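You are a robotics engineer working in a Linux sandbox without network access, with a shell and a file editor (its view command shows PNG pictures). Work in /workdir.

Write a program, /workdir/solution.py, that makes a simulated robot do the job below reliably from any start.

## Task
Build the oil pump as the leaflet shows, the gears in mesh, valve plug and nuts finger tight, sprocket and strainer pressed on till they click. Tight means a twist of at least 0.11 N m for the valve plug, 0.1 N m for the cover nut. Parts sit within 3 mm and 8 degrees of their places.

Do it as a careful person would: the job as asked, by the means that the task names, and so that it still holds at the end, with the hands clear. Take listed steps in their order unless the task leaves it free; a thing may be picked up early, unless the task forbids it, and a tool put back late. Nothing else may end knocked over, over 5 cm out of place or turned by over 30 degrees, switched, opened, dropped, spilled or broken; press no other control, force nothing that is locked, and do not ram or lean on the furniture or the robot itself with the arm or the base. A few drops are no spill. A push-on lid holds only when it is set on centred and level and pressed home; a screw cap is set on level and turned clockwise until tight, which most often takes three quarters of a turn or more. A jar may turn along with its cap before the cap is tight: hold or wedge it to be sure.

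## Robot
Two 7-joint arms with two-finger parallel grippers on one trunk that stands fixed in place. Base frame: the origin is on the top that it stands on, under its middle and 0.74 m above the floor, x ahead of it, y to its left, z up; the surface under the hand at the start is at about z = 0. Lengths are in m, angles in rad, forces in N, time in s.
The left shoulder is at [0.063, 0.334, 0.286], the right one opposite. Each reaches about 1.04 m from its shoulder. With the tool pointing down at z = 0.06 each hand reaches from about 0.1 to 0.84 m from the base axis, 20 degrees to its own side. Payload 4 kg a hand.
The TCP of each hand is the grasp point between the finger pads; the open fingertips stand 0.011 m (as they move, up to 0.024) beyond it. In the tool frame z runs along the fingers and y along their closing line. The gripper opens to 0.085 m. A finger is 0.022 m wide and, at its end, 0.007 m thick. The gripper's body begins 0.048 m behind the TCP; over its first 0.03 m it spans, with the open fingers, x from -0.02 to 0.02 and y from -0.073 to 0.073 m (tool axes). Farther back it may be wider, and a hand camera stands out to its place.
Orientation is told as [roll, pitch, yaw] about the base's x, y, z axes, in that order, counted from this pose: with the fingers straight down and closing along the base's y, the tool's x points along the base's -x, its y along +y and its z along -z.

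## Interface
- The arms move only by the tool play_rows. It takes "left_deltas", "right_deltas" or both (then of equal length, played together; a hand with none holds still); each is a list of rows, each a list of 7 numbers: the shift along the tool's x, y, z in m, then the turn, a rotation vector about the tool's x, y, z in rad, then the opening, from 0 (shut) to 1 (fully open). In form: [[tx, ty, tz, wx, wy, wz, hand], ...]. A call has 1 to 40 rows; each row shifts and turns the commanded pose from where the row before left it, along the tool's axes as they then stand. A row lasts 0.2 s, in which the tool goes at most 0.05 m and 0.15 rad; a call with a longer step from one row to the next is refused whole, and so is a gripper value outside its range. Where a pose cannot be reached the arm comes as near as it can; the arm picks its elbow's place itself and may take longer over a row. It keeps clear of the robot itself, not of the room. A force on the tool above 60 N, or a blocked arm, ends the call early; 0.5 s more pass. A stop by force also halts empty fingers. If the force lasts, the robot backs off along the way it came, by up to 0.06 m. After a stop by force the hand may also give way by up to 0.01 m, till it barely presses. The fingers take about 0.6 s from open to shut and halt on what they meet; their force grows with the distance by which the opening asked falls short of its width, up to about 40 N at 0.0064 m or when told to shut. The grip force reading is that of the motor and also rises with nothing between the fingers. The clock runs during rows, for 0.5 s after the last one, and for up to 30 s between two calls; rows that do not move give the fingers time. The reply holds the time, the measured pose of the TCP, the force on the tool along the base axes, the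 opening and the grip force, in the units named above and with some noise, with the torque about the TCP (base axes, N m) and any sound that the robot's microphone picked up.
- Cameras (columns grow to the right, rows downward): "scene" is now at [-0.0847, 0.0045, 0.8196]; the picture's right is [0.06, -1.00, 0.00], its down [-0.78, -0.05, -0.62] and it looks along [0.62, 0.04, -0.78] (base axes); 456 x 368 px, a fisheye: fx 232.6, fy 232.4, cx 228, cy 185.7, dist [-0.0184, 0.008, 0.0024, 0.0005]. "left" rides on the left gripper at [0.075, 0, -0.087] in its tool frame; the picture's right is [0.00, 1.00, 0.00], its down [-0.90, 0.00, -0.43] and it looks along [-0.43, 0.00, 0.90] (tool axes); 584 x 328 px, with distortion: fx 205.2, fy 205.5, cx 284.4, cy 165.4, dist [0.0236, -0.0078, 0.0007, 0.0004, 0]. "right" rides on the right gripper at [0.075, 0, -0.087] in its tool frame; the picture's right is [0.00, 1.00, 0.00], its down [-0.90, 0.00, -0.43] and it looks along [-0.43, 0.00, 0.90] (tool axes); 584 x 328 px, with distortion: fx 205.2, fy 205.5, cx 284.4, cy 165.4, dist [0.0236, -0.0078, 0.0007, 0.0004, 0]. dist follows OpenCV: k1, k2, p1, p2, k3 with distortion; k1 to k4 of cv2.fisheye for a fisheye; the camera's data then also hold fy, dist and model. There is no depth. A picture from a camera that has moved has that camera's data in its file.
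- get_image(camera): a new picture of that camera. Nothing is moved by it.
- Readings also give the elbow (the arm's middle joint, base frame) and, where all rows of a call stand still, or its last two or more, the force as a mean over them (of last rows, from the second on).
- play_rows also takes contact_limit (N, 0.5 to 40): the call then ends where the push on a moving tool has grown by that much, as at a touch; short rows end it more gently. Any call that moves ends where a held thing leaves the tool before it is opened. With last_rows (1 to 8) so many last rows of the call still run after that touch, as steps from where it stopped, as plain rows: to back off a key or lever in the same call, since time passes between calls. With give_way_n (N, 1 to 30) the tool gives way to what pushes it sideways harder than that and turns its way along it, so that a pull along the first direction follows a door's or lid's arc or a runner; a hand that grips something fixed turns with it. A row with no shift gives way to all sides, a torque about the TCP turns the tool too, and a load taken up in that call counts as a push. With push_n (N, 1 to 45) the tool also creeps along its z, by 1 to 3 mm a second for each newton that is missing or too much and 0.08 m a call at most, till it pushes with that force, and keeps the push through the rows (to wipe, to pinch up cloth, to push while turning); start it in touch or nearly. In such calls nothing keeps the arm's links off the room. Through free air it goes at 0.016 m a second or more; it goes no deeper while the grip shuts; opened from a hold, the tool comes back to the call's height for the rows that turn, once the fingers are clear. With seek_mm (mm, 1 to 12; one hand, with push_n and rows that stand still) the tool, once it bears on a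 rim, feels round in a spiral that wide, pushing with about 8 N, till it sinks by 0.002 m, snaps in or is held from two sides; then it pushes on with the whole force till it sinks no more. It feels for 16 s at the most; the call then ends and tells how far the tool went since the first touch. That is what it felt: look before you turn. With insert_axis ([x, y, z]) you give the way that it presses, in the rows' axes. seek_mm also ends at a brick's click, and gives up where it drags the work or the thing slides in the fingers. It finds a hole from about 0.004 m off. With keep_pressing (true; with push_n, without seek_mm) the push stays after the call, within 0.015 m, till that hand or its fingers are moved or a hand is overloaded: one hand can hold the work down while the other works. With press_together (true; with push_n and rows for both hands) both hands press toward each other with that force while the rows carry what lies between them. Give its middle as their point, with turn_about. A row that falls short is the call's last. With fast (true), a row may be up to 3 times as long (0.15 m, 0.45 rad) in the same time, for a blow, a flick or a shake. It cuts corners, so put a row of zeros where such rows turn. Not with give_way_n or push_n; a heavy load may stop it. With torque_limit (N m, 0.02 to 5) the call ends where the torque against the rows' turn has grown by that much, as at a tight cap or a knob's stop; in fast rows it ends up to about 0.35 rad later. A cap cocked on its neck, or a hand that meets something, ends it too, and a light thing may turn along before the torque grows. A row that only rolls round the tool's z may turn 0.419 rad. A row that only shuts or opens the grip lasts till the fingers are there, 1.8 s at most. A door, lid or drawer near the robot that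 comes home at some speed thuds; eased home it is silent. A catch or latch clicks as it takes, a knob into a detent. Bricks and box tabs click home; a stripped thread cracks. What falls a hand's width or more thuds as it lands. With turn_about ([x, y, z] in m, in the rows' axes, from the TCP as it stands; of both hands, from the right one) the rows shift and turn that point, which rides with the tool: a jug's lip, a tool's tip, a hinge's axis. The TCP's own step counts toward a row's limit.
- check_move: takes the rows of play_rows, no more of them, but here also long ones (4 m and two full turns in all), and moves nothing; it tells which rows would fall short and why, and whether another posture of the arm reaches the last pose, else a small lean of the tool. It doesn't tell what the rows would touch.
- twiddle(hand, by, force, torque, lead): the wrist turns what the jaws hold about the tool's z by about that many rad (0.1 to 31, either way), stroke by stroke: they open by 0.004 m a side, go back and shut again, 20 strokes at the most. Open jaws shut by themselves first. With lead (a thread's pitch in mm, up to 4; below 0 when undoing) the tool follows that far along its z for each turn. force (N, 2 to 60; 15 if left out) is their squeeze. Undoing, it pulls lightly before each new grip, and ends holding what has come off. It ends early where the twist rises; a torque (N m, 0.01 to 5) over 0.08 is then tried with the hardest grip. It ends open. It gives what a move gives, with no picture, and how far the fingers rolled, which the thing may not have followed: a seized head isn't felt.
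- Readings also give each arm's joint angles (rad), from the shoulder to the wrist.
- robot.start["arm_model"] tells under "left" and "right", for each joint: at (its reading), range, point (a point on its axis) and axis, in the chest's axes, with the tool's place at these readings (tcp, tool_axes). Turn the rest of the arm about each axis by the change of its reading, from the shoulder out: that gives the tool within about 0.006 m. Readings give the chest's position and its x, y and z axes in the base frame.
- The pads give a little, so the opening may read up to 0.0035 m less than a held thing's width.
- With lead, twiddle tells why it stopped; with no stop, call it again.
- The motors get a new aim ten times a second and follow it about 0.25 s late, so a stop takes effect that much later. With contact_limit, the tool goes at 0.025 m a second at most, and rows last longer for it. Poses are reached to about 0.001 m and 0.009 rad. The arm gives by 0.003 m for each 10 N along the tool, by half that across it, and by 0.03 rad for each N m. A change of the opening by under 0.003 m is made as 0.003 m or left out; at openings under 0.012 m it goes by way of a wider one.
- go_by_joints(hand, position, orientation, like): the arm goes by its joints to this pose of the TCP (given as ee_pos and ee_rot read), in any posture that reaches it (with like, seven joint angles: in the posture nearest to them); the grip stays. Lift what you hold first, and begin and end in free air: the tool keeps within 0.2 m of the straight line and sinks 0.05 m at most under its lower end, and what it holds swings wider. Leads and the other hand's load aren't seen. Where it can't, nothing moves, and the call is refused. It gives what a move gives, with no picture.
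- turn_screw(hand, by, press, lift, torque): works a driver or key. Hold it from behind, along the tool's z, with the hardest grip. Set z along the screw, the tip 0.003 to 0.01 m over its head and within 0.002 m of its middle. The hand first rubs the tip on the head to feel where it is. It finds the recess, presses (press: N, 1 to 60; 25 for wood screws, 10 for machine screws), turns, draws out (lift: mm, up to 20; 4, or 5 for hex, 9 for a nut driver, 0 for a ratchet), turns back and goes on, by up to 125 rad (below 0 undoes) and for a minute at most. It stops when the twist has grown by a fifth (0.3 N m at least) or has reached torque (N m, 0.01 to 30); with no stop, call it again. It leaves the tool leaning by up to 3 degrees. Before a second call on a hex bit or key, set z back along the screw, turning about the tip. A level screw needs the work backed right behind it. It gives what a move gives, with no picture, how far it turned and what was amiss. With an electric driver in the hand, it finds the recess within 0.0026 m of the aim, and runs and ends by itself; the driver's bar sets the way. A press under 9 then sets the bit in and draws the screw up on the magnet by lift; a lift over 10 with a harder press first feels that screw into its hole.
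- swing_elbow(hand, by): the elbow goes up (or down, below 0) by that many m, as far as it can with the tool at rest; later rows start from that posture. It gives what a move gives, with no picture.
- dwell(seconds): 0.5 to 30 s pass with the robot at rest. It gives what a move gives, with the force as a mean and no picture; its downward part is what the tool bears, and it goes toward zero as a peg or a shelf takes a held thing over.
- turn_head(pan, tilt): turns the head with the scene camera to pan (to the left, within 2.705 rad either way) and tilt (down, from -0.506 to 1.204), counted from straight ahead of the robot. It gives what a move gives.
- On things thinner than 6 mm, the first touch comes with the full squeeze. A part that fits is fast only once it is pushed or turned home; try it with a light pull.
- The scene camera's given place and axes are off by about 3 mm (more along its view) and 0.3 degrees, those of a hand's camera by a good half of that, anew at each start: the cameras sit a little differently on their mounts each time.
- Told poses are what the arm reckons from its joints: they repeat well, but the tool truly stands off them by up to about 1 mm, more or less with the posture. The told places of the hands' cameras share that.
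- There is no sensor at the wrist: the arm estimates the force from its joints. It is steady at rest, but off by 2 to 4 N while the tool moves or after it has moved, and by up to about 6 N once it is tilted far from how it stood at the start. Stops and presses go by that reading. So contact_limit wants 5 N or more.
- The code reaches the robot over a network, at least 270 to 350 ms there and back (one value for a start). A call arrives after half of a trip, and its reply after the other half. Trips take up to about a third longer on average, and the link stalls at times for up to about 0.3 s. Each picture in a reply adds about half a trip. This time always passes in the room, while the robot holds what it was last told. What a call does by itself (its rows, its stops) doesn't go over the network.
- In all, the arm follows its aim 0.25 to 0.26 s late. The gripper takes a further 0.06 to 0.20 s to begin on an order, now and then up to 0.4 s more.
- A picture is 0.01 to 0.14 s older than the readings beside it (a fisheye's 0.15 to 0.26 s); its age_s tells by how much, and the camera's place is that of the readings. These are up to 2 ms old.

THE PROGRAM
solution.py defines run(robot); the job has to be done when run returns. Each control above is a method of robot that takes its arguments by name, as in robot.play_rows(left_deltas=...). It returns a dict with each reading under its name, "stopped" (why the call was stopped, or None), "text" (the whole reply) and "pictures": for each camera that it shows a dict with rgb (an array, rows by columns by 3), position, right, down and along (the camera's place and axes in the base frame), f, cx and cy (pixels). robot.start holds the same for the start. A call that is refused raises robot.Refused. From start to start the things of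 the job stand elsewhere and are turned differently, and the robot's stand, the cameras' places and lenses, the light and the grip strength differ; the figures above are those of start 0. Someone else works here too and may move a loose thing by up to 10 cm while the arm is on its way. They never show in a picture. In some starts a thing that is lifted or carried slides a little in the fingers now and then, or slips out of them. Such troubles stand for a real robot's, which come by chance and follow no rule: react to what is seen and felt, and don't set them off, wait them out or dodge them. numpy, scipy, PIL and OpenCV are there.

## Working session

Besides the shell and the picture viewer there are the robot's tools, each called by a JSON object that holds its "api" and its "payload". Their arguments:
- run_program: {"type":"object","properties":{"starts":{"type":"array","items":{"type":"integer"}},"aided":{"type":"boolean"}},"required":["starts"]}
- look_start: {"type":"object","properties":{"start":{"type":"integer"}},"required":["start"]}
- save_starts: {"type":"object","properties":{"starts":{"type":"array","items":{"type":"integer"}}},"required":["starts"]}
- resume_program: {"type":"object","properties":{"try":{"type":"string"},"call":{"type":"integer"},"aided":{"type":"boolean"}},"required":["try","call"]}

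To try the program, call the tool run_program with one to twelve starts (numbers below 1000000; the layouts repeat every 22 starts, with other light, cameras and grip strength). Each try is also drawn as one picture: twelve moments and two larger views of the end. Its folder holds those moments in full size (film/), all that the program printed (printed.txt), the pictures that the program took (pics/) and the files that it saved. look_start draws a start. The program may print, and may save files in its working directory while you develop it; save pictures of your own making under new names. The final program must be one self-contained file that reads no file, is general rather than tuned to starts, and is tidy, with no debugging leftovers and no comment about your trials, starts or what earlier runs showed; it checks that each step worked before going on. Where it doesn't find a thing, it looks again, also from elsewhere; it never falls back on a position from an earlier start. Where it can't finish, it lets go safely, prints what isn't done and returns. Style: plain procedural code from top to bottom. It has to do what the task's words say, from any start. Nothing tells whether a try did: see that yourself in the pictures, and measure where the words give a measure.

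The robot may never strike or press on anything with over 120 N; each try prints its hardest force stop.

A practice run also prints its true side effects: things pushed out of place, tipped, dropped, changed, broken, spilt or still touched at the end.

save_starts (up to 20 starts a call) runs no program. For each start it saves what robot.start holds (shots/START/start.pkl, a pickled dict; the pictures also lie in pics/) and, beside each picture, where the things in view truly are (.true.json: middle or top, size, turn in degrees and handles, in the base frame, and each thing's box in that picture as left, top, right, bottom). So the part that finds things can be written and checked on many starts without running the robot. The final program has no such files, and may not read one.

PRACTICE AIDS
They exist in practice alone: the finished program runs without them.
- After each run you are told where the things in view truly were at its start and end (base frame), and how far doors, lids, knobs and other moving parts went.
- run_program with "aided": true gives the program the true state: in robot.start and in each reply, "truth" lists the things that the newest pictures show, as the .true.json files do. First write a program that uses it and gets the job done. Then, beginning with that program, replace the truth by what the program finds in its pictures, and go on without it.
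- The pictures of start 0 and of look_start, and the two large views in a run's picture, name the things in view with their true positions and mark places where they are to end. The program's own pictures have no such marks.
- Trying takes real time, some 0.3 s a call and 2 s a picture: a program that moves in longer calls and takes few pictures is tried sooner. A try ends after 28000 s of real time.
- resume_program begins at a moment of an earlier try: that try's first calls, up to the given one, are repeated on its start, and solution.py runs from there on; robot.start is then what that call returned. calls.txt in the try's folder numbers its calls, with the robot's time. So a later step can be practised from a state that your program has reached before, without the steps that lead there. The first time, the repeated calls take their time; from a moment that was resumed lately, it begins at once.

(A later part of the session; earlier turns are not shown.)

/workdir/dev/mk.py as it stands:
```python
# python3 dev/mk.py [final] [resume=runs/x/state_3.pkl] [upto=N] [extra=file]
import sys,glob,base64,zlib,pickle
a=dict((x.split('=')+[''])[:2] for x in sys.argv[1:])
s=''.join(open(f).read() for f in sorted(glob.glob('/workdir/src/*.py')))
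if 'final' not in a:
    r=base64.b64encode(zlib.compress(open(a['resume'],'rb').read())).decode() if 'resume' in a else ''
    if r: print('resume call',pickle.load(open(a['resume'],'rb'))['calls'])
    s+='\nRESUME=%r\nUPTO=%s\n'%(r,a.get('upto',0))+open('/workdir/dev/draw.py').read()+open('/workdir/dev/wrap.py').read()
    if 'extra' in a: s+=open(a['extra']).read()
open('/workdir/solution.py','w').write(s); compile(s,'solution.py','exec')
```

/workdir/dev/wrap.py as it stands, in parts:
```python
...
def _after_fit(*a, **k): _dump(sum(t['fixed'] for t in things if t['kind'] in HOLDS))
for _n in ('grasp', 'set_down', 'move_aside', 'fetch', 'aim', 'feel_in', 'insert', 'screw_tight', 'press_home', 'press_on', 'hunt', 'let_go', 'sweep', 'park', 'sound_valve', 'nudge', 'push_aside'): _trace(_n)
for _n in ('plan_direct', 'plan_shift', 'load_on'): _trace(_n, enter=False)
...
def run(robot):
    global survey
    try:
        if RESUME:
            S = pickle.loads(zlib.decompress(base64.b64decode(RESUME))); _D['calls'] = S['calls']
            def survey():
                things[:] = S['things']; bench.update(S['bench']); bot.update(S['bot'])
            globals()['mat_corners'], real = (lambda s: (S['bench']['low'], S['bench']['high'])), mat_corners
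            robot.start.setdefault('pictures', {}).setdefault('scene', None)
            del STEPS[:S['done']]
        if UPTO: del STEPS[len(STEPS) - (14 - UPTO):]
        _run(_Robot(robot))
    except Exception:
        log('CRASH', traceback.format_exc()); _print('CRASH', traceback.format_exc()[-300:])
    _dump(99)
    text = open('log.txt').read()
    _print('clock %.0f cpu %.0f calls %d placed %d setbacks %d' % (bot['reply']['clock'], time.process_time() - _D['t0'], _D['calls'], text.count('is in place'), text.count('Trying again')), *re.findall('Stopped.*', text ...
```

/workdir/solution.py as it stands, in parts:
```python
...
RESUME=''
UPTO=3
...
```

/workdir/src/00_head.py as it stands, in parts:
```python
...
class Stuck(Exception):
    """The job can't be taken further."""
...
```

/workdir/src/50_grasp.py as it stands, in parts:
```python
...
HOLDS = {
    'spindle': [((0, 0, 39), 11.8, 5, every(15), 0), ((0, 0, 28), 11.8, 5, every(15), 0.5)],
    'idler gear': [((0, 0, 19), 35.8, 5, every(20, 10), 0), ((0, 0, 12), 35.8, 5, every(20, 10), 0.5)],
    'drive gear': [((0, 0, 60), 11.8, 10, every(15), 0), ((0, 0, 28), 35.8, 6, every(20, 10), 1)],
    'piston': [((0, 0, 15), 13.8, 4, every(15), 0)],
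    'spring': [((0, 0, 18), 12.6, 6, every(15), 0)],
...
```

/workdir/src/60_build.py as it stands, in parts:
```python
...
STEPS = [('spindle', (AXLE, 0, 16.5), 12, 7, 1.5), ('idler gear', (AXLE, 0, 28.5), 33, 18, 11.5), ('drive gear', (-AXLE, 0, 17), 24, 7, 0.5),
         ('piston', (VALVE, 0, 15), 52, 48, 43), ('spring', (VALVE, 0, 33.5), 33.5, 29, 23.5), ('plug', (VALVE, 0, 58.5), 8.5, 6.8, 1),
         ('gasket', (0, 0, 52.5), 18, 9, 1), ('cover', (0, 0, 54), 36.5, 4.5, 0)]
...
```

```bash
cd /workdir; cut -c1-230 runs/017_start5/log.txt | sed -n 1,150p
```

```text
   0    0.0  > survey
   0    0.0   > park right
   1    8.1      . go_by_ r   (502.6 -329.6 771.0 t128.0 y-180.1) gap 85.1 F [ 0.3 -1.   1.9]  
   1    8.1   < park = None [0.0s]
   1    8.1   > park left
   2   16.2      . go_by_ l   (475.5 178.3 770.9 t127.6 y-200.0) gap 85.1 F [-0.3  3.4 -1.2]  
   2   16.2   < park = None [0.0s]
   3   17.8     . turn_h r  {'pan': -0.337, 'tilt': 1.0} (502.6 -329.7 771.1 t128.0 y-180.0) gap 85.1 F [ 0.2 -0.9  1.8]  
   4   19.2     . dwell r  {'seconds': 0.5} (502.6 -329.7 771.1 t128.0 y-180.0) gap 85.1 F [ 0.2 -1.   1.8]  
   5   19.2     . picture scene
   5   19.2   > sweep 0.3000
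   5   19.2    > park right
   5   19.2    < park = None [0.0s]
   6   25.1      . go_by_ l   (299.9 292.6 184.8 t179.9 y-270.0) gap 85.1 F [1.  0.  0.6]  
   7   25.1      . picture left
   7   25.1    > park right
   7   25.1    < park = None [0.0s]
   8   27.4      . play_r l 4r [96.1 -0.1 -0.3]  (299.4 196.0 185.5 t179.8 y-270.0) gap 85.1 F [-0.3  0.   0.1]  
   9   27.4      . picture left
   9   27.4    > park right
   9   27.4    < park = None [0.0s]
  10   29.8      . play_r l 4r [95.5 -0.6  0.6]  (300.2 100.8 185.3 t179.8 y-270.0) gap 85.1 F [-0.1 -0.3  0.3]  
  11   29.8      . picture left
  11   29.8    > park right
  11   29.8    < park = None [0.0s]
  12   32.2      . play_r l 4r [96.3  0.2  0.4]  (299.7 4.3 184.9 t179.7 y-270.0) gap 85.1 F [ 0.1 -0.6 -0.2]  
  13   32.2      . picture left
  13   32.2    > park right
  13   32.2    < park = None [0.0s]
  14   34.4      . play_r l 4r [95.8 -0.3 -0.1]  (300.1 -92.4 184.4 t179.5 y-270.0) gap 85.1 F [ 0.6 -0.2  0.1]  
  15   34.4      . picture left
  15   34.4    > park right
  15   34.4    < park = None [0.0s]
  16   36.7      . play_r l 4r [95.1  0.1 -1. ]  (300.3 -186.7 185.1 t179.7 y-269.9) gap 85.1 F [-0.4  0.4  1.3]  
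  17   36.7      . picture left
  17   36.7    > park left
  18   40.8       . go_by_ l   (475.9 177.1 770.3 t128.0 y-200.0) gap 85.1 F [-0.8  2.5 -0.4]  
  18   40.8    < park = None [0.0s]
  19   48.8      . go_by_ r   (299.6 -608.1 184.9 t179.6 y-90.1) gap 85.1 F [-0.3 -0.7  0.2]  
  20   48.8      . picture right
  20   48.8    > park left
  20   48.8    < park = None [0.0s]
  21   51.0      . play_r r 4r [96.6  0.3 -0.4]  (300.1 -511.2 185.7 t179.8 y-90.0) gap 85.1 F [0.  0.1 0.3]  
  22   51.0      . picture right
  22   51.0    > park left
  22   51.0    < park = None [0.0s]
  23   53.4      . play_r r 4r [95.7 -0.1  0.9]  (299.7 -415.7 185.4 t179.8 y-90.1) gap 85.1 F [-0.1 -0.9 -1.1]  
  24   53.4      . picture right
  24   53.4    > park left
  24   53.4    < park = None [0.0s]
  25   55.7      . play_r r 4r [96.2  0.2  0.5]  (299.2 -318.7 185.3 t179.9 y-90.0) gap 85.1 F [-0.1  0.4  0.3]  
  26   55.7      . picture right
  26   55.7    > park left
  26   55.7    < park = None [0.0s]
  27   59.1      . go_by_ r   (300.0 -224.0 184.9 t179.8 y-90.0) gap 85.1 F [-0.8  0.4 -0.2]  
  28   59.1      . picture right
  28   59.1    > park left
  28   59.1    < park = None [0.0s]
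  29   61.5      . play_r r 4r [96.5 -0.   0. ]  (299.5 -126.6 184.6 t179.8 y-90.0) gap 85.1 F [-0.5  0.1  1. ]  
  30   61.5      . picture right
  30   61.5   < sweep = <12> [1.2s]
  30   61.5   > park left
  30   61.5   < park = None [0.0s]
  31   71.9     . go_by_ r   (285.9 -161.6 144.9 t179.7 y-223.6) gap 85.1 F [ 0.6 -1.7 -0.4]  
  32   71.9     . picture right
  32   71.9   > park left
  32   71.9   < park = None [0.0s]
  33   77.5     . go_by_ r   (285.8 -161.3 144.5 t179.7 y-143.5) gap 85.1 F [-1.1 -0.9  0.9]  
  34   77.5     . picture right
  34   77.5   > park left
  34   77.5   < park = None [0.0s]
  35   83.2     . go_by_ r   (286.1 -161.2 144.0 t179.8 y-63.2) gap 85.1 F [-1.  -0.3 -0.4]  
  36   83.2     . picture right
  36   83.2   > park right
  37   89.0      . go_by_ r   (502.6 -329.7 771.4 t127.9 y-179.9) gap 85.1 F [-0.2 -2.3  2.1]  
  37   89.0   < park = None [0.0s]
  38   94.8     . go_by_ l   (287.2 -161.3 145.4 t180.0 y34.7) gap 85.1 F [ 0.2 -0.2  0.5]  
  39   94.8     . picture left
  39   94.8   > park right
  39   94.8   < park = None [0.0s]
  40  100.5     . go_by_ l   (286.6 -161.5 145.2 t179.8 y-245.6) gap 85.1 F [-0.3 -1.6  0.9]  
  41  100.5     . picture left
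  41  100.5   > park right
  41  100.5   < park = None [0.0s]
  42  106.1     . go_by_ l   (286.8 -161.2 144.8 t180.0 y-165.3) gap 85.1 F [ 0.2  0.5 -0.4]  
  43  106.1     . picture left
  43  106.1  < survey = None [16.5s]
  43  106.1      found column(0.0 0.0 0.0 t0.0 y0.0) s0.00
  43  106.1      found column(60.0 332.0 0.0 t0.0 y0.0) s0.00
  43  106.1      found column(60.0 -332.0 0.0 t0.0 y0.0) s0.00
  43  106.1      found pump(286.6 -162.2 -0.5 t0.0 y-90.1) s0.51
  43  106.1      found leaflet(611.2 -79.9 134.0 t60.0 y0.3) s0.55
  43  106.1      found gear block(256.1 102.8 -0.5 t0.0 y90.1) s0.73
  43  106.1      found valve block(262.3 -465.0 -0.5 t0.0 y85.9) s0.70
  43  106.1      found rest(378.5 -377.5 -0.2 t0.0 y90.0) s0.54
  43  106.1      found rest None
  43  106.1      found spindle(412.0 -275.7 5.9 t89.8 y14.9) s0.34
  43  106.1      found idler gear(412.6 -293.9 17.6 t90.0 y-9.0) s0.22
  43  106.1      found drive gear(414.6 -119.3 -0.2 t0.0 y31.2) s0.56
  43  106.1      mount {'left': array([ 0.0007,  0.0007,  0.0002,  0.0043, -0.0019, -0.0012]), 'right': array([-0.0001,  0.0023, -0.0013,  0.0012,  0.0053,  0.0049])} {'low': array([-0.05 , -0.755]), 'high': array([0.75, 0.44])}
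  43  106.1  > fit_part spindle (15.5000, 0, 16.5000) 0.0120 0.0070 0.0015
  43  106.1   > fetch spindle <24>
  43  106.1    < plan_direct spindle(412.0 -275.7 5.9 t89.8 y14.9) s0.34 <24> = None [0.0s]
  43  106.1    > inspect [ 0.4042 -0.2547  0.006 ] None
  43  106.1      > park right
  43  106.1      < park = None [0.0s]
  44  121.1        . play_r l 4r [54.9 56.2 43.8]  (358.3 -194.6 100.2 t180.0 y-149.7) gap 85.1 F [-0.7 -0.2 -0.4]  
  45  121.1        . picture left
  45  121.1      > park right
  45  121.1      < park = None [0.0s]
  46  122.8        . play_r l 1r [ -0.    0.  -12.7]  (358.0 -194.3 113.3 t179.9 y-149.7) gap 85.1 F [ 0.4  0.3 -0.5]  
  47  127.9        . go_by_ l   (334.8 -283.5 113.2 t179.9 y-239.9) gap 85.1 F [-0.1  1.1  0.9]  
  48  128.9        . play_r l 1r [-0.2  0.5 12.2]  (333.8 -283.6 101.0 t179.9 y-239.9) gap 85.1 F [-0.2  0.2  0.7]  
  49  128.9        . picture left
  49  128.9      > park right
  49  128.9      < park = None [0.0s]
  50  132.0        . play_r l 7r [   0.3 -150.4    0. ]  (465.0 -208.7 101.7 t179.8 y-240.4) gap 85.1 F [ 1.3 -0.4 -0.4]  
  51  132.0        . picture left
  51  132.0     < look [ 0.4042 -0.2547  0.006 ] None 0.0950 = <3> [0.3s]
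  51  132.0    < inspect = <3> [1.1s]
  51  132.0        near pump(286.6 -162.2 -0.5 t0.0 y-90.1) s0.51 
  51  132.0        near spindle(395.9 -235.0 7.3 t89.6 y23.0) s0.28 
  51  132.0        near idler gear(412.6 -293.9 17.6 t90.0 y-9.0) s0.22  true-est [-85.9 475.9  -5.2]
  51  132.0        missing ['rest']
  51  132.0    < load_on spindle(395.9 -235.0 7.3 t89.6 y23.0) s0.28 = None [0.0s]
  51  132.0    < plan_direct spindle(395.9 -235.0 7.3 t89.6 y23.0) s0.28 <24> = None [0.0s]
  51  132.0    > move_aside spindle(395.9 -235.0 7.3 t89.6 y23.0) s0.28 <3>
  51  132.0     < load_on spindle(395.9 -235.0 7.3 t89.6 y23.0) s0.28 = None [0.0s]
  51  132.0     < plan_shift spindle(395.9 -235.0 7.3 t89.6 y23.0) s0.28 = plan[left c3.85 w11.8 gap25.8 (0.0 21.8 29.5 t94.1 y90.0)] [0.1s]
  51  132.0     > grasp spindle(395.9 -235.0 7.3 t89.6 y23.0) s0.28 plan[left c3.85 w11.8 gap25.8 (0.0 21.8 29.5 t94.1 y90.0)] <3>
  52  135.2        . play_r l 2r [0. 0. 0.]  (464.6 -208.9 100.7 t179.8 y-240.2) gap 25.7 F [0.9 0.  0.2]  
  52  135.2      > park right
  52  135.2      < park = None [0.0s]
  53  136.8        . play_r l 2r [ -0.1  -0.1 -25.8]  (465.3 -209.0 127.0 t179.8 y-240.2) gap 25.7 F [0.2 0.4 0.6]  
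  54  138.6        . go_by_ l   (406.0 -266.1 128.7 t175.8 y-248.9) gap 25.7 F [-0.8 -2.1  1.1]  
  55  141.7        . play_r l 3r [ 3.1  2.2 54.3] {'contact_limit': 10} (405.3 -265.4 73.1 t175.8 y-248.8) gap 25.7 F [ 0.4 -0.2  2. ]  
  56  141.7        . picture left
  57  144.4        . play_r l 2r [-0.3 -7.4 13.8]  (410.9 -261.3 59.1 t173.4 y-249.1) gap 25.7 F [ 0.4 -0.4  0.2]  
  58  145.5        . play_r l 1r [ 0.7 -0.7 -0.4]  (411.7 -262.2 59.8 t173.6 y-249.0) gap 25.7 F [0.6 0.  0.3]  
  59  146.5        . play_r l 1r [-0.4 -0.3  0.4]  (411.9 -262.1 59.0 t173.6 y-249.0) gap 25.7 F [-0.2 -0.2  0.6]  
  60  148.9        . play_r l 2r [-0.4  0.1 29.6] {'contact_limit': 7} (409.4 -262.5 35.2 t173.4 y-248.4) gap 25.7 F [0.3 1.  1.6] STOP stopped in row 2 (left hand): the force on the tool changed by as much as was asked; the comma
  60  148.9  PRINT Trying again: the fingers met something beside the spindle.
  61  150.2    . play_r l 2r [ -0.   0. -30.]  (413.1 -261.6 65.7 t173.5 y-248.4) gap 25.7 F [ 0.3 -0.7  1.2]  
  61  150.2  > fit_part spindle (15.5000, 0, 16.5000) 0.0120 0.0070 0.0015
  61  150.2   > fetch spindle <24>
  61  150.2    < plan_direct spindle(395.7 -235.5 7.1 t88.5 y15.2) s0.28 <24> = None [0.0s]
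  61  150.2    > inspect [ 0.4038 -0.2564  0.0077] None
  61  150.2      > park right
  61  150.2      < park = None [0.0s]
  62  151.9        . play_r l 3r [ -2.6   6.7 -62.7]  (412.9 -261.9 127.7 t173.4 y-248.4) gap 25.7 F [ 0.  -1.   0.2]  
```

```bash
cd /workdir; python3 - <<'EOF'
s=open('dev/wrap.py').read()
s=s.replace(" 'sweep', 'park',"," 'sweep',")
s=s.replace("            del STEPS[:S['done']]\n        if UPTO: del STEPS[len(STEPS) - (14 - UPTO):]\n","""        skip = [S['done'] if RESUME else 0]; fit = fit_part
        def fit_some(*a):
            if skip[0]: skip[0] -= 1; return
            if UPTO and sum(t['fixed'] for t in things if t['kind'] in HOLDS) >= UPTO: raise Stuck('upto')
            return fit(*a)
        globals()['fit_part'] = fit_some
""")
open('dev/wrap.py','w').write(s)
EOF
python3 dev/mk.py
```

```text
(no output)
```

{"api": "run_program", "payload": {"starts": [5,0,7], "aided": true}}

```text
start 5: the program ran to its end; ended at 1796 s after 742 calls; force stops 0; side effects: none; picture: runs/018_start5/film.png
truly, at the start (base frame, m): idler gear middle [0.338, 0.186, 0.012], turned -84.0 degrees; drive gear middle [0.414, -0.119, 0.037], turned 151.0 degrees; relief piston middle [0.484, -0.401, 0.012], turned 55.0 degrees; red gasket middle [0.428, 0.073, 0.017], turned -120.0 degrees; pump cover middle [0.444, -0.267, 0.011], turned 112.0 degrees; cover nut middle [0.285, -0.322, 0.005], turned 84.0 degrees; cover nut middle [0.533, -0.343, 0.005], turned 131.0 degrees; cover nut middle [0.277, -0.396, 0.017], turned -49.0 degrees; cover nut middle [0.362, -0.277, 0.005], turned -173.0 degrees; drive sprocket middle [0.317, -0.531, 0.013], turned -59.0 degrees; pickup strainer middle [0.136, -0.076,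 0.016], turned 83.0 degrees; cover rest middle [0.379, -0.377, 0.008], turned -90.0 degrees; leaflet middle [0.63, -0.081, 0.133], turned -90.0 degrees; valve block middle [0.263, -0.464, 0.012], turned -94.0 degrees; gasket rest middle [0.428, 0.073, 0.008], turned -120.0 degrees; gear block middle [0.257, 0.103, 0.008], turned -90.0 degrees
truly, at the end (base frame, m): pump cover middle [0.288, -0.162, 0.064], turned -90.0 degrees; cover nut middle [0.406, -0.136, 0.005], turned -44.0 degrees; drive sprocket middle [0.317, -0.531, 0.013], turned -59.0 degrees; pickup strainer middle [0.136, -0.076, 0.016], turned 83.0 degrees
clock 1795 cpu 92 calls 742 placed 8 setbacks 10 Stopped: it went wrong too often. Not done: nut, nut, nut, nut, sprocket, strainer.

start 0: the program ran to its end; ended at 1859 s after 751 calls; force stops 0; side effects: none; picture: runs/018_start0/film.png
truly, at the start (base frame, m): idler spindle middle [0.46, -0.141, 0.023], turned -27.0 degrees; idler gear middle [0.213, -0.214, 0.018], turned -143.0 degrees; drive gear middle [0.33, 0.155, 0.037], turned -58.0 degrees; relief spring middle [0.308, -0.083, 0.022], turned -104.0 degrees; red gasket middle [0.372, 0.053, 0.017], turned -90.0 degrees; pump cover middle [0.4, -0.314, 0.026], turned -160.0 degrees; valve plug middle [0.34, -0.464, 0.011], turned -31.0 degrees; cover nut middle [0.442, -0.213, 0.005], turned 97.0 degrees; cover nut middle [0.311, -0.28, 0.015], turned -165.0 degrees; drive sprocket middle [0.23, -0.313, 0.019], turned -107.0 degrees; pickup strainer middle [0.373, 0.248, 0.016], turned -12.0 degrees; cover rest middle [0.379, -0.361, 0.008], turned -57.0 degrees; valve block middle [0.257, -0.423, 0.012], turned -85.0 degrees; leaflet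 middle [0.616, -0.167, 0.133], turned -90.0 degrees; gasket rest middle [0.372, 0.053, 0.008], turned -90.0 degrees; gear block middle [0.257, 0.103, 0.008], turned -90.0 degrees
truly, at the end (base frame, m): 
clock 1858 cpu 91 calls 751 placed 8 setbacks 10 Stopped: it went wrong too often. Not done: nut, nut, nut, nut, sprocket, strainer.

start 7: the program ran to its end; ended at 2006 s after 799 calls; force stops 0; side effects: none; picture: runs/018_start7/film.png
truly, at the start (base frame, m): idler gear middle [0.253, 0.312, 0.012], turned -152.0 degrees; drive gear middle [0.099, 0.134, 0.037], turned -133.0 degrees; relief piston middle [0.354, -0.4, 0.012], turned 50.0 degrees; relief spring middle [0.246, -0.22, 0.022], turned 0.0 degrees; red gasket middle [0.34, 0.122, 0.017], turned -105.0 degrees; pump cover middle [0.32, -0.202, 0.02], turned -103.0 degrees; valve plug middle [0.439, -0.412, 0.011], turned 149.0 degrees; cover nut middle [0.309, -0.489, 0.005], turned -162.0 degrees; cover nut middle [0.421, -0.176, 0.005], turned -67.0 degrees; drive sprocket middle [0.214, -0.413, 0.022], turned -2.0 degrees; pickup strainer middle [0.377, -0.026, 0.016], turned 49.0 degrees; leaflet middle [0.557, -0.05, 0.133], turned -93.0 degrees; gasket rest middle [0.34, 0.122, 0.008], turned -105.0 degrees; cover rest middle [0.329, -0.327, 0.008], turned -90.0 degrees; valve block middle [0.181, -0.421, 0.012], turned -103.0 degrees
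truly, at the end (base frame, m): drive gear middle [0.237, -0.096, 0.054], turned 58.0 degrees; red gasket middle [0.237, -0.112, 0.053], turned -90.0 degrees; pump cover middle [0.237, -0.112, 0.064], turned -90.0 degrees; valve plug middle [0.237, -0.194, 0.069], turned 101.0 degrees; cover nut middle [0.208, -0.074, 0.072], turned 53.0 degrees; cover nut middle [0.344, -0.015, 0.007], turned -136.0 degrees; cover nut middle [0.381, -0.135, 0.005], turned 17.0 degrees; cover nut middle [0.157, -0.011, 0.005], turned 16.0 degrees; drive sprocket middle [0.214, -0.413, 0.022], turned -2.0 degrees; pickup strainer middle [0.382, -0.02, 0.017], turned 43.0 degrees
clock 2006 cpu 98 calls 799 placed 8 setbacks 13 Stopped: it went wrong too often. Not done: nut, nut, nut, nut, sprocket, strainer.
```

```bash
cd /workdir; for s in 5 0 7; do echo == $s; grep -E "PRINT|CRASH|< height|in_hand|< screw|feel_in" runs/018_start$s/log.txt | cut -c1-200; done
```

```text
== 5
  66  183.8         in_hand (15.6 -0.4 55.5 t156.9 y-208.2) -> (14.3 -0.5 54.8 t156.9 y-208.3)  true-est [1.2 1.  0. ]
  70  189.3    > feel_in right spindle(285.8 -177.0 41.6 t0.1 y75.1) s0.60 (286.7 -177.5 16.0 t0.0 y74.9)
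  71  194.2    < feel_in = None [0.0s]
  81  208.0   < height_in_pump = -0.0004 [0.5s]
  81  208.0  PRINT The spindle is in place.
 103  250.9         in_hand (-0.3 -0.4 38.4 t179.6 y-190.3) -> (-0.8 1.6 38.1 t179.6 y-190.6)  true-est [ 0.8 -0.5  0. ]
 116  268.3   < height_in_pump = 0.0002 [0.6s]
 116  268.3  PRINT The idler gear is in place.
 135  297.2         in_hand (-0.0 0.7 75.0 t179.7 y-269.7) -> (1.5 0.7 75.8 t179.7 y-266.5)  true-est [-1.   0.8 -3.3]
 148  314.8   < height_in_pump = 0.0010 [0.6s]
 148  314.8  PRINT The drive gear is in place.
 171  355.0         in_hand (-0.5 -0.7 35.9 t179.7 y-165.1) -> (-1.4 -0.1 35.3 t179.7 y-193.2)  true-est [1.3 0.1 0.5]
 185  377.1   < height_in_pump = 0.0068 [0.5s]
 185  377.1  PRINT The piston is in place.
 214  433.4         in_hand (-0.4 0.2 36.4 t179.8 y-269.7) -> (-1.0 0.6 36.1 t179.8 y-260.9)  true-est [ 1.1 -1.3  1.2]
 227  450.7   < height_in_pump = 0.0006 [0.5s]
 227  450.7  PRINT The spring is in place.
 250  493.5          in_hand (8.1 -0.3 34.9 t151.5 y-236.7) -> (7.5 0.7 34.6 t151.5 y-236.0)  true-est [ 0.7  0.3 -0.2]
 282  563.5         in_hand (0.1 0.1 36.5 t179.9 y60.0) -> (-0.6 1.3 36.1 t179.9 y58.6)  true-est [ 1.8 -0.8 -0.3]
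 291  696.3   < screw_tight = True [0.1s]
 298  706.8   < height_in_pump = -0.0001 [0.5s]
 298  706.8  PRINT The plug is in place.
 317  741.5         in_hand (0.9 -0.0 11.2 t179.9 y0.1) -> (0.5 1.2 11.0 t179.9 y0.2)  true-est [ 1.2 -0.2 -1.3]
 330  760.9   < height_in_pump = 0.0004 [0.7s]
 330  760.9  PRINT The gasket is in place.
 353  808.5         in_hand (-15.7 0.4 38.0 t179.6 y0.0) -> (-16.1 -0.3 37.7 t179.6 y-0.4)  true-est [ 0.2  1.  -1.1]
 366  827.7   < height_in_pump = -0.0009 [0.4s]
 366  827.7  PRINT The cover is in place.
 393  881.2         in_hand (-0.1 -0.3 27.9 t179.9 y59.9) -> (2.5 0.2 26.9 t150.9 y68.8)  true-est [-0.2 -0.3 -0.3]
 397  887.7    > feel_in left nut(256.8 -127.1 82.9 t28.8 y17.8) s0.62 (257.4 -123.7 62.8 t0.0 y30.2)
 398  902.7    < feel_in = None [0.0s]
 410  969.9   < screw_tight = False [0.2s]
 417  980.6   < height_in_pump = -0.0022 [0.5s]
 417  980.6  PRINT Trying again: the nut isn't home.
 423  988.6  PRINT Trying again: the nut isn't where it was.
 446 1029.1         in_hand (-0.4 -0.3 27.9 t179.8 y-180.0) -> (-0.8 -0.3 27.9 t174.4 y-179.5)  true-est [ 0.2  0.2 -0.4]
 461 1210.4   < screw_tight = False [0.2s]
 468 1222.3   < height_in_pump = 0.0001 [0.5s]
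 468 1222.3  PRINT Trying again: the nut isn't home.
 484 1255.3  PRINT Trying again: the nut slipped out of the fingers.
 505 1292.8          in_hand (6.5 0.2 28.2 t179.8 y-0.1) -> (4.2 0.4 27.7 t156.1 y-1.7)  true-est [ 1.4 -0.7  0. ]
 537 1347.0         in_hand (-0.5 0.2 28.4 t179.6 y-240.0) -> (-0.3 -0.2 28.6 t179.6 y-240.7)  true-est [-0.2 -1.1  0.5]
 541 1352.2    > feel_in left nut(258.2 -122.9 82.5 t0.1 y45.6) s0.64 (258.1 -123.1 62.8 t0.0 y44.9)
 542 1369.6    < feel_in = None [0.1s]
 545 1371.8         in_hand (-0.3 -0.2 28.6 t179.6 y-240.7) -> (-0.7 -0.7 28.3 t179.6 y-240.2)  true-est [-0.1 -1.  -0.1]
 549 1377.0    > feel_in left nut(258.1 -123.0 83.1 t0.4 y44.7) s0.64 (258.0 -123.0 62.8 t0.0 y45.0)
 550 1394.4    < feel_in = None [0.1s]
 553 1396.6         in_hand (-0.7 -0.7 28.3 t179.6 y-240.2) -> (-0.7 -0.5 28.3 t179.6 y-240.0)  true-est [ 0.5 -0.9  0.7]
 555 1399.8    > feel_in left nut(257.5 -124.1 82.3 t0.1 y44.6) s0.64 (257.9 -123.1 62.8 t0.0 y45.0)
 556 1417.3    < feel_in = None [0.1s]
 557 1418.3  PRINT Trying again: the nut doesn't go in.
 559 1420.1       in_hand (-0.7 -0.5 28.3 t179.6 y-240.0) -> (-1.7 -0.6 28.0 t172.8 y-240.1)  true-est [ 1.2 -1.   0.3]
 589 1469.6         in_hand (-0.0 -0.0 28.4 t179.5 y-239.7) -> (-0.9 -0.4 28.0 t174.0 y-241.0)  true-est [ 1.3 -0.6  0.6]
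 591 1473.0    > feel_in left nut(257.2 -123.3 82.4 t5.3 y46.7) s0.60 (257.8 -123.0 62.8 t0.0 y45.0)
 592 1482.4    < feel_in = None [0.0s]
 597 1486.9         in_hand (-0.9 -0.4 28.0 t174.0 y-241.0) -> (-1.4 -0.0 27.8 t168.0 y-240.0)  true-est [ 0.2 -0.6  0.5]
 601 1492.5    > feel_in left nut(256.3 -124.3 82.5 t5.9 y44.3) s0.60 (258.4 -123.1 62.8 t0.0 y45.0)
 602 1509.9    < feel_in = None [0.1s]
 605 1512.0         in_hand (-1.4 -0.0 27.8 t168.0 y-240.0) -> (-1.7 -0.5 27.6 t168.0 y-244.5)  true-est [ 0.9 -0.4  0.5]
 620 1561.3   < screw_tight = False [0.1s]
 627 1570.2   < height_in_pump = 0.0004 [0.5s]
 627 1570.2  PRINT Trying again: the nut isn't home.
 642 1592.3  PRINT Trying again: the nut slipped out of the fingers.
 666 1632.3         in_hand (-0.4 -0.3 27.5 t179.8 y-240.3) -> (-1.3 -0.1 27.0 t179.8 y-238.0)  true-est [ 0.2 -0.3  0.1]
 669 1636.6    > feel_in left nut(255.7 -123.7 81.9 t0.2 y42.8) s0.63 (257.7 -123.0 62.8 t0.0 y45.1)
 670 1654.2    < feel_in = None [0.1s]
 673 1656.3         in_hand (-1.3 -0.1 27.0 t179.8 y-238.0) -> (-1.8 -0.8 27.0 t172.8 y-240.6)  true-est [ 0.6 -0.3 -0.5]
 677 1661.7    > feel_in left nut(256.8 -123.5 81.6 t7.0 y47.7) s0.63 (257.8 -123.0 62.8 t0.0 y45.0)
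 678 1671.4    < feel_in = None [0.0s]
 683 1675.9         in_hand (-1.8 -0.8 27.0 t172.8 y-240.6) -> (-3.4 -0.8 26.1 t167.9 y-241.4)  true-est [ 0.9 -0.4  0.5]
 687 1681.9    > feel_in left nut(254.7 -123.5 82.6 t4.8 y46.3) s0.63 (258.4 -123.1 62.8 t0.0 y44.9)
 688 1698.5    < feel_in = None [0.1s]
 689 1699.6  PRINT Trying again: the nut doesn't go in.
 691 1701.4       in_hand (-3.4 -0.8 26.1 t167.9 y-241.4) -> (-3.5 -0.2 26.1 t167.9 y-241.7)  true-est [ 1.1 -1.   0.5]
 719 1749.8  PRINT Trying again: the nut slipped out of the fingers.
 740 1787.9          in_hand (-7.5 -0.3 28.7 t165.8 y59.5) -> (-8.0 1.4 27.8 t159.7 y51.2)  true-est [ 0.6 -0.6  0.2]
 741 1791.7  PRINT Trying again: the nut slipped out of the fingers.
 741 1791.7  PRINT Stopped: it went wrong too often. Not done: nut, nut, nut, nut, sprocket, strainer.
== 0
  62  166.6         in_hand (-0.8 -0.3 61.5 t179.6 y-224.6) -> (-0.8 0.1 61.5 t179.6 y-238.2)  true-est [0.6 0.3 1.4]
  66  172.5    > feel_in left spindle(287.3 -178.3 39.2 t0.3 y13.8) s0.63 (287.0 -178.9 16.0 t0.0 y-0.1)
  67  190.8    < feel_in = None [0.0s]
  77  204.3   < height_in_pump = 0.0001 [0.5s]
  77  204.3  PRINT The spindle is in place.
  99  241.4         in_hand (6.8 0.3 37.5 t156.8 y-189.1) -> (5.5 1.8 36.7 t156.8 y-188.8)  true-est [-0.2  1.1 -0.2]
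 112  261.1   < height_in_pump = 0.0001 [0.6s]
 112  261.1  PRINT The idler gear is in place.
 132  297.6         in_hand (0.3 0.6 74.2 t179.7 y-180.3) -> (1.2 0.8 74.8 t179.7 y-178.8)  true-est [0.  0.7 0.9]
 136  303.2    > feel_in left drive gear(288.9 -148.3 52.4 t0.4 y-35.4) s0.58 (287.1 -147.9 16.5 t0.0 y-34.0)
 141  322.3    < feel_in = None [0.0s]
 142  323.7    > feel_in left drive gear(288.9 -148.3 52.4 t0.4 y-35.4) s0.58 (287.1 -147.9 16.5 t0.0 y-34.0)
 147  339.7    < feel_in = None [0.0s]
 157  354.0   < height_in_pump = 0.0008 [0.6s]
 157  354.0  PRINT The drive gear is in place.
 179  398.0         in_hand (5.5 -0.0 35.8 t157.0 y-193.8) -> (4.3 -0.3 35.0 t157.0 y-192.5)  true-est [-0.7  0.5 -0.5]
 193  421.1   < height_in_pump = 0.0308 [0.5s]
 193  421.1  PRINT The piston is in place.
 215  457.2         in_hand (3.3 0.1 37.6 t145.6 y-180.0) -> (1.8 0.4 37.0 t152.0 y-171.8)  true-est [-0.4  1.5 -0.4]
 228  476.3   < height_in_pump = 0.0000 [0.5s]
 228  476.3  PRINT The spring is in place.
 249  513.3         in_hand (0.2 0.1 36.3 t180.0 y-239.8) -> (-0.2 0.3 36.1 t180.0 y-242.8)  true-est [0.3 1.1 0.4]
 259  650.3   < screw_tight = True [0.1s]
 268  667.2   < height_in_pump = -0.0006 [0.6s]
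 268  667.2  PRINT The plug is in place.
 288  708.1         in_hand (-0.9 0.6 11.7 t179.7 y-0.2) -> (-0.1 0.1 12.3 t179.7 y0.2)  true-est [ 0.1  1.3 -0.6]
 302  728.6   < height_in_pump = -0.0004 [0.6s]
 302  728.6  PRINT The gasket is in place.
 322  770.1         in_hand (-13.4 8.1 38.6 t179.9 y-30.1) -> (-14.3 8.8 37.9 t179.9 y-29.8)  true-est [-1.2  1.5 -0.2]
 335  787.9   < height_in_pump = -0.0008 [0.5s]
 335  787.9  PRINT The cover is in place.
 356  821.8         in_hand (0.2 0.2 27.8 t179.9 y-120.0) -> (2.8 -0.3 26.7 t150.8 y-143.8)  true-est [-0.2  1.1  0.7]
 360  828.3    > feel_in right nut(258.4 -122.8 82.9 t29.2 y49.9) s0.59 (258.6 -125.1 62.8 t0.0 y30.0)
 361  845.8    < feel_in = None [0.0s]
 373  902.6   < screw_tight = False [0.1s]
 380  914.4   < height_in_pump = -0.0015 [0.5s]
 380  914.4  PRINT Trying again: the nut isn't home.
 386  922.6  PRINT Trying again: the nut isn't where it was.
 413  975.9         in_hand (0.5 0.3 27.7 t179.9 y-240.1) -> (0.6 1.1 26.1 t165.6 y-240.6)  true-est [-1.1  1.3 -0.3]
 428 1052.3   < screw_tight = False [0.0s]
 435 1061.2   < height_in_pump = 0.0042 [0.5s]
 435 1061.2  PRINT Trying again: the nut isn't home.
 450 1084.9  PRINT Trying again: the nut slipped out of the fingers.
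 473 1137.7         in_hand (0.4 0.0 27.8 t179.8 y-179.7) -> (1.4 0.2 26.7 t164.8 y-181.4)  true-est [-1.9  1.  -1. ]
 477 1143.3    > feel_in right nut(259.2 -125.9 83.2 t15.2 y1.9) s0.62 (259.0 -124.9 62.8 t0.0 y-0.1)
 478 1160.8    < feel_in = None [0.0s]
 481 1162.9         in_hand (1.4 0.2 26.7 t164.8 y-181.4) -> (1.4 -0.1 25.9 t157.5 y-175.2)  true-est [-0.8  1.2  0.8]
 484 1167.2    > feel_in right nut(258.5 -125.3 83.2 t7.3 y-6.3) s0.62 (259.2 -125.1 62.8 t0.0 y-0.2)
 485 1184.7    < feel_in = None [0.0s]
 490 1190.3         in_hand (1.4 -0.1 25.9 t157.5 y-175.2) -> (0.7 0.1 25.5 t157.5 y-169.6)  true-est [-1.3  0.4  0.2]
 494 1195.7    > feel_in right nut(258.3 -125.5 82.8 t0.5 y-21.1) s0.62 (259.1 -125.0 62.8 t0.0 y-15.1)
 495 1213.1    < feel_in = None [0.0s]
 496 1214.2  PRINT Trying again: the nut doesn't go in.
 498 1215.5       in_hand (0.7 0.1 25.5 t157.5 y-169.6) -> (0.1 0.3 25.3 t162.6 y-175.4)  true-est [-0.5  0.7 -0.6]
 532 1284.0         in_hand (0.3 0.5 27.9 t179.6 y60.0) -> (-0.1 1.2 27.7 t179.6 y50.4)  true-est [-1.2  1.3 -0.2]
 536 1289.6    > feel_in left nut(258.2 -125.3 82.2 t0.1 y129.5) s0.67 (258.5 -125.3 62.8 t0.0 y120.0)
 537 1307.0    < feel_in = None [0.0s]
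 540 1309.2         in_hand (-0.1 1.2 27.7 t179.6 y50.4) -> (-0.4 1.6 27.5 t179.6 y57.2)  true-est [-0.5  1.8  0.1]
 544 1314.6    > feel_in left nut(258.4 -125.9 82.9 t0.2 y113.2) s0.67 (258.0 -125.5 62.8 t0.0 y120.1)
 545 1332.1    < feel_in = None [0.0s]
 548 1334.2         in_hand (-0.4 1.6 27.5 t179.6 y57.2) -> (0.6 1.2 26.7 t163.7 y54.9)  true-est [-0.7  1.5  0.2]
 552 1339.9    > feel_in left nut(260.0 -125.6 83.0 t15.9 y121.0) s0.67 (258.1 -125.1 62.8 t0.0 y120.0)
 553 1356.6    < feel_in = None [0.0s]
 554 1357.6  PRINT Trying again: the nut doesn't go in.
 556 1358.8       in_hand (0.6 1.2 26.7 t163.7 y54.9) -> (-0.4 0.7 26.0 t163.7 y42.8)  true-est [0.2 1.1 0.2]
 587 1416.1         in_hand (0.1 -0.2 27.8 t179.7 y59.7) -> (-0.7 0.1 27.6 t171.1 y59.2)  true-est [0.3 1.6 0.6]
 591 1421.5    > feel_in left nut(257.7 -124.9 82.5 t8.9 y30.5) s0.71 (258.3 -125.3 62.8 t0.0 y29.8)
 592 1439.0    < feel_in = None [0.0s]
 595 1441.2         in_hand (-0.7 0.1 27.6 t171.1 y59.2) -> (1.3 0.9 29.0 t171.1 y44.1)  true-est [0.4 3.7 2.4]
 599 1446.9    > feel_in left nut(257.6 -127.7 80.6 t0.2 y45.2) s0.71 (258.1 -125.9 62.8 t0.0 y30.0)
 600 1464.3    < feel_in = None [0.0s]
 603 1466.5         in_hand (1.3 0.9 29.0 t171.1 y44.1) -> (5.3 -0.0 31.7 t171.1 y56.2)  true-est [2.3 8.5 4.3]
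 607 1472.3    > feel_in left nut(257.7 -129.5 79.7 t0.1 y17.9) s0.71 (258.0 -125.9 62.8 t0.0 y30.0)
 608 1489.8    < feel_in = None [0.0s]
 609 1490.9  PRINT Trying again: the nut doesn't go in.
 611 1491.9       in_hand (5.3 -0.0 31.7 t171.1 y56.2) -> (0.9 -0.0 32.6 t151.4 y51.7)  true-est [0.7 5.3 6.3]
 643 1548.1         in_hand (0.1 -0.2 27.8 t179.8 y-240.2) -> (1.2 -0.6 28.6 t179.8 y-247.1)  true-est [-0.6  1.5  0.7]
 647 1553.7    > feel_in left nut(259.6 -126.5 81.3 t0.1 y-23.3) s0.65 (258.0 -125.4 62.8 t0.0 y-30.1)
 648 1571.1    < feel_in = None [0.0s]
 651 1573.3         in_hand (1.2 -0.6 28.6 t179.8 y-247.1) -> (2.8 -0.9 27.6 t166.8 y-247.4)  true-est [-1.   2.   0.6]
 655 1579.7    > feel_in left nut(257.9 -127.2 83.5 t13.4 y-29.1) s0.65 (257.9 -125.4 62.8 t0.0 y-30.0)
 656 1597.2    < feel_in = None [0.0s]
 657 1598.5    > feel_in left nut(257.9 -127.2 83.5 t13.4 y-29.1) s0.65 (257.9 -125.4 62.8 t0.0 y-30.0)
 658 1616.0    < feel_in = None [0.0s]
 661 1618.5         in_hand (2.8 -0.9 27.6 t166.8 y-247.4) -> (1.6 0.5 26.8 t166.8 y-246.8)  true-est [0.1 0.7 1. ]
 665 1624.6    > feel_in left nut(256.9 -124.7 83.0 t0.1 y-15.4) s0.65 (258.1 -125.2 62.8 t0.0 y-15.2)
 666 1642.2    < feel_in = None [0.0s]
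 667 1643.5  PRINT Trying again: the nut doesn't go in.
 669 1644.5       in_hand (1.6 0.5 26.8 t166.8 y-246.8) -> (0.6 0.3 26.1 t166.8 y-239.0)  true-est [0.7 0.8 0.2]
 700 1700.4         in_hand (0.6 -0.1 27.8 t179.5 y60.0) -> (3.9 -0.2 24.7 t126.8 y49.4)  true-est [-1.3  1.  -1.1]
 704 1707.2    > feel_in left nut(258.1 -129.0 85.1 t53.0 y26.7) s0.67 (258.3 -125.5 62.8 t0.0 y29.9)
 705 1719.8    < feel_in = None [0.0s]
 711 1733.0         in_hand (3.9 -0.2 24.7 t126.8 y49.4) -> (2.1 0.9 27.0 t161.6 y61.0)  true-est [-0.9  0.1  1.4]
 715 1739.6    > feel_in left nut(256.4 -127.6 82.5 t34.9 y151.3) s0.67 (257.5 -125.9 62.8 t0.0 y150.5)
 716 1757.0    < feel_in = None [0.0s]
 717 1758.3    > feel_in left nut(256.4 -127.6 82.5 t34.9 y151.3) s0.67 (257.5 -125.9 62.8 t0.0 y150.5)
 718 1770.2    < feel_in = None [0.0s]
 730 1820.8   < screw_tight = False [0.2s]
 737 1830.9   < height_in_pump = 0.0039 [0.5s]
 737 1830.9  PRINT Trying again: the nut isn't home.
 750 1854.0  PRINT Trying again: the nut slipped out of the fingers.
 750 1854.0  PRINT Stopped: it went wrong too often. Not done: nut, nut, nut, nut, sprocket, strainer.
== 7
  70  202.5         in_hand (15.7 -0.9 55.4 t157.1 y-222.4) -> (15.2 0.3 55.2 t157.1 y-222.7)  true-est [-1.2  0.3  0.5]
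  84  223.8   < height_in_pump = -0.0002 [0.6s]
  84  223.8  PRINT The spindle is in place.
 108  268.0         in_hand (-0.1 -0.2 38.1 t179.6 y-70.4) -> (-0.8 -0.5 37.7 t179.6 y-70.1)  true-est [ 0.2 -0.   0.4]
 119  285.0   < height_in_pump = 0.0007 [0.7s]
 119  285.0  PRINT The idler gear is in place.
 138  321.9         in_hand (24.3 -0.1 70.3 t157.2 y-223.0) -> (24.4 -0.5 70.4 t157.2 y-222.4)  true-est [ 0.  -1.1  0. ]
 151  339.8   < height_in_pump = 0.0004 [0.6s]
 151  339.8  PRINT The drive gear is in place.
 175  380.0         in_hand (2.5 -1.1 35.7 t168.6 y-224.8) -> (1.9 -0.6 36.2 t172.4 y-223.9)  true-est [ 1.  -0.9  0.6]
 189  405.7   < height_in_pump = 0.0315 [0.5s]
 189  405.7  PRINT The piston is in place.
 212  447.7         in_hand (0.1 0.1 36.2 t179.6 y89.6) -> (-1.9 -0.1 36.1 t173.3 y81.6)  true-est [ 0.4 -0.3  0.7]
 225  466.4   < height_in_pump = 0.0065 [0.5s]
 225  466.4  PRINT The spring is in place.
 246  503.4          in_hand (-0.1 0.0 36.1 t179.9 y-180.1) -> (0.3 -0.2 36.3 t179.9 y-180.3)  true-est [-0.7  0.1  0.4]
 268  551.1  PRINT Trying again: the plug is no longer where it was seen.
 276  565.6  PRINT Trying again: the plug isn't where it was.
 298  607.0         in_hand (0.2 0.7 35.9 t179.9 y-240.2) -> (-0.3 -0.2 35.6 t179.9 y-244.3)  true-est [0.4 0.7 0.5]
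 308  740.4   < screw_tight = True [0.1s]
 315  751.2   < height_in_pump = -0.0007 [0.5s]
 315  751.2  PRINT The plug is in place.
 330  779.5  PRINT Trying again: the fingers didn't close on the gasket as planned.
 352  820.9         in_hand (-0.4 -0.0 11.2 t179.7 y-180.3) -> (-0.1 0.1 11.5 t179.7 y-180.2)  true-est [-0.  -0.2  0.4]
 365  839.3   < height_in_pump = -0.0008 [0.6s]
 365  839.3  PRINT The gasket is in place.
 386  881.5         in_hand (15.9 -0.3 38.3 t179.8 y-180.1) -> (16.4 -0.6 38.5 t179.8 y-179.7)  true-est [-0.6  0.5  0.2]
 399  899.6   < height_in_pump = -0.0009 [0.4s]
 399  899.6  PRINT The cover is in place.
 424  948.3         in_hand (0.5 0.1 28.0 t179.7 y59.7) -> (-0.3 -0.8 28.6 t170.6 y47.9)  true-est [-0.7 -0.8  1.5]
 439 1045.2   < screw_tight = False [0.1s]
 446 1055.4   < height_in_pump = 0.0061 [0.5s]
 446 1055.4  PRINT Trying again: the nut isn't home.
 461 1083.8  PRINT Trying again: the nut slipped out of the fingers.
 486 1137.1         in_hand (0.1 -0.2 27.3 t179.8 y-59.8) -> (1.7 -0.7 28.4 t179.8 y-49.8)  true-est [-0.5  1.   1.6]
 490 1142.6    > feel_in left nut(208.5 -75.0 81.4 t0.0 y140.2) s0.56 (208.4 -73.8 62.8 t0.0 y149.8)
 491 1160.0    < feel_in = None [0.0s]
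 494 1162.2         in_hand (1.7 -0.7 28.4 t179.8 y-49.8) -> (3.2 -0.2 31.4 t158.3 y-50.5)  true-est [-1.4  4.6  5.3]
 498 1168.2    > feel_in left nut(208.0 -75.8 78.1 t21.8 y152.6) s0.56 (208.3 -74.2 62.8 t0.0 y149.7)
 499 1182.8    < feel_in = None [0.0s]
 511 1228.2   < screw_tight = False [0.1s]
 518 1239.6   < height_in_pump = 0.0048 [0.5s]
 518 1239.6  PRINT Trying again: the nut isn't home.
 531 1260.1  PRINT Trying again: the fingers met something beside the nut.
 548 1286.6  PRINT Trying again: the nut slipped out of the fingers.
 574 1343.0         in_hand (0.1 0.3 27.9 t179.5 y-240.0) -> (-0.4 -0.4 27.8 t175.2 y-239.7)  true-est [ 0.3 -0.8  0.5]
 578 1348.3    > feel_in right nut(208.3 -73.2 81.5 t4.9 y59.8) s0.65 (208.4 -73.9 62.8 t0.0 y59.9)
 579 1365.9    < feel_in = None [0.0s]
 582 1368.2         in_hand (-0.4 -0.4 27.8 t175.2 y-239.7) -> (1.9 -1.3 27.2 t161.0 y-237.5)  true-est [ 0.3 -1.1  0.3]
 586 1374.3    > feel_in right nut(210.7 -73.9 83.1 t24.0 y59.4) s0.65 (208.5 -74.0 62.8 t0.0 y60.1)
 587 1391.8    < feel_in = None [0.0s]
 593 1401.2         in_hand (1.9 -1.3 27.2 t161.0 y-237.5) -> (0.8 0.9 26.4 t161.0 y-242.7)  true-est [-0.4 -0.4  1.3]
 597 1406.6    > feel_in right nut(210.4 -74.6 82.7 t0.2 y170.0) s0.65 (208.4 -73.1 62.8 t0.0 y165.0)
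 598 1424.3    < feel_in = None [0.0s]
 599 1425.4  PRINT Trying again: the nut doesn't go in.
 601 1426.5       in_hand (0.8 0.9 26.4 t161.0 y-242.7) -> (1.5 0.4 26.5 t156.9 y-239.4)  true-est [-0.3 -0.8  0.6]
 631 1479.6         in_hand (0.0 -0.3 27.5 t179.5 y-180.1) -> (-0.2 0.7 27.3 t179.5 y-177.7)  true-est [-0.5 -0.4 -0.2]
 635 1485.2    > feel_in right nut(209.5 -74.6 81.2 t0.0 y87.6) s0.65 (208.3 -73.7 62.8 t0.0 y90.2)
 636 1502.7    < feel_in = None [0.0s]
 642 1513.0         in_hand (-0.2 0.7 27.3 t179.5 y-177.7) -> (-1.1 -0.4 27.2 t172.8 y-179.3)  true-est [-0.  -0.3  0.9]
 646 1518.8    > feel_in right nut(207.3 -72.7 82.1 t8.0 y1.5) s0.65 (208.5 -74.0 62.8 t0.0 y0.0)
 647 1536.3    < feel_in = None [0.0s]
 650 1538.5         in_hand (-1.1 -0.4 27.2 t172.8 y-179.3) -> (-2.1 -0.2 26.8 t164.8 y-186.3)  true-est [ 0.4 -0.8  1.5]
 654 1543.8    > feel_in right nut(207.9 -74.3 82.6 t8.4 y7.1) s0.65 (208.4 -73.9 62.8 t0.0 y0.1)
 655 1561.3    < feel_in = None [0.0s]
 656 1562.4  PRINT Trying again: the nut doesn't go in.
 658 1563.4       in_hand (-2.1 -0.2 26.8 t164.8 y-186.3) -> (-2.0 0.0 26.9 t164.8 y-180.4)  true-est [-0.1 -0.3  1.7]
 687 1616.0         in_hand (0.6 0.1 27.9 t180.0 y-120.2) -> (2.0 0.7 27.6 t165.9 y-119.0)  true-est [-1.3 -0.2  2.4]
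 691 1621.8    > feel_in right nut(209.3 -72.5 81.8 t14.0 y28.1) s0.68 (208.7 -73.7 62.8 t0.0 y30.2)
 692 1634.9    < feel_in = None [0.0s]
 693 1636.2    > feel_in right nut(209.3 -72.5 81.8 t14.0 y28.1) s0.68 (208.7 -73.7 62.8 t0.0 y30.2)
 694 1653.8    < feel_in = None [0.0s]
 700 1662.6         in_hand (2.0 0.7 27.6 t165.9 y-119.0) -> (2.8 1.0 26.9 t160.0 y-103.6)  true-est [-0.3  0.1  2.4]
 704 1668.1    > feel_in right nut(208.8 -74.3 82.6 t6.0 y-75.5) s0.68 (208.5 -73.9 62.8 t0.0 y-60.0)
 705 1679.9    < feel_in = None [0.0s]
 706 1681.2    > feel_in right nut(208.8 -74.3 82.6 t6.0 y-75.5) s0.68 (208.5 -73.9 62.8 t0.0 y-60.0)
 707 1698.1    < feel_in = None [0.1s]
 719 1806.2   < screw_tight = False [0.3s]
 726 1817.2   < height_in_pump = 0.0039 [0.5s]
 726 1817.2  PRINT Trying again: the nut isn't home.
 741 1841.6  PRINT Trying again: the nut slipped out of the fingers.
 765 1895.0         in_hand (0.4 0.5 27.8 t179.8 y-60.3) -> (0.0 0.7 27.6 t179.8 y-63.2)  true-est [-1.1 -0.3  0.7]
 769 1900.2    > feel_in right nut(208.1 -74.7 82.3 t0.2 y-27.3) s0.65 (208.4 -73.7 62.8 t0.0 y-29.8)
 770 1917.8    < feel_in = None [0.0s]
 776 1928.5         in_hand (0.0 0.7 27.6 t179.8 y-63.2) -> (1.8 -0.1 27.2 t160.4 y-66.6)  true-est [-1.4  0.3 -0.5]
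 780 1934.3    > feel_in right nut(211.1 -73.2 82.8 t19.3 y-115.6) s0.65 (208.3 -73.8 62.8 t0.0 y-119.9)
 781 1951.8    < feel_in = None [0.0s]
 784 1954.0         in_hand (1.8 -0.1 27.2 t160.4 y-66.6) -> (2.0 -0.8 26.4 t155.6 y-58.3)  true-est [-0.4 -1.   1. ]
 787 1958.4    > feel_in right nut(208.8 -73.2 83.0 t4.8 y-127.0) s0.65 (208.5 -73.9 62.8 t0.0 y-120.0)
 788 1974.5    < feel_in = None [0.0s]
 789 1975.5  PRINT Trying again: the nut doesn't go in.
 789 1975.5  PRINT Stopped: it went wrong too often. Not done: nut, nut, nut, nut, sprocket, strainer.
 791 1976.7       in_hand (2.0 -0.8 26.4 t155.6 y-58.3) -> (2.4 -0.9 26.7 t155.6 y-60.6)  true-est [-0.9 -0.4  0.9]
```

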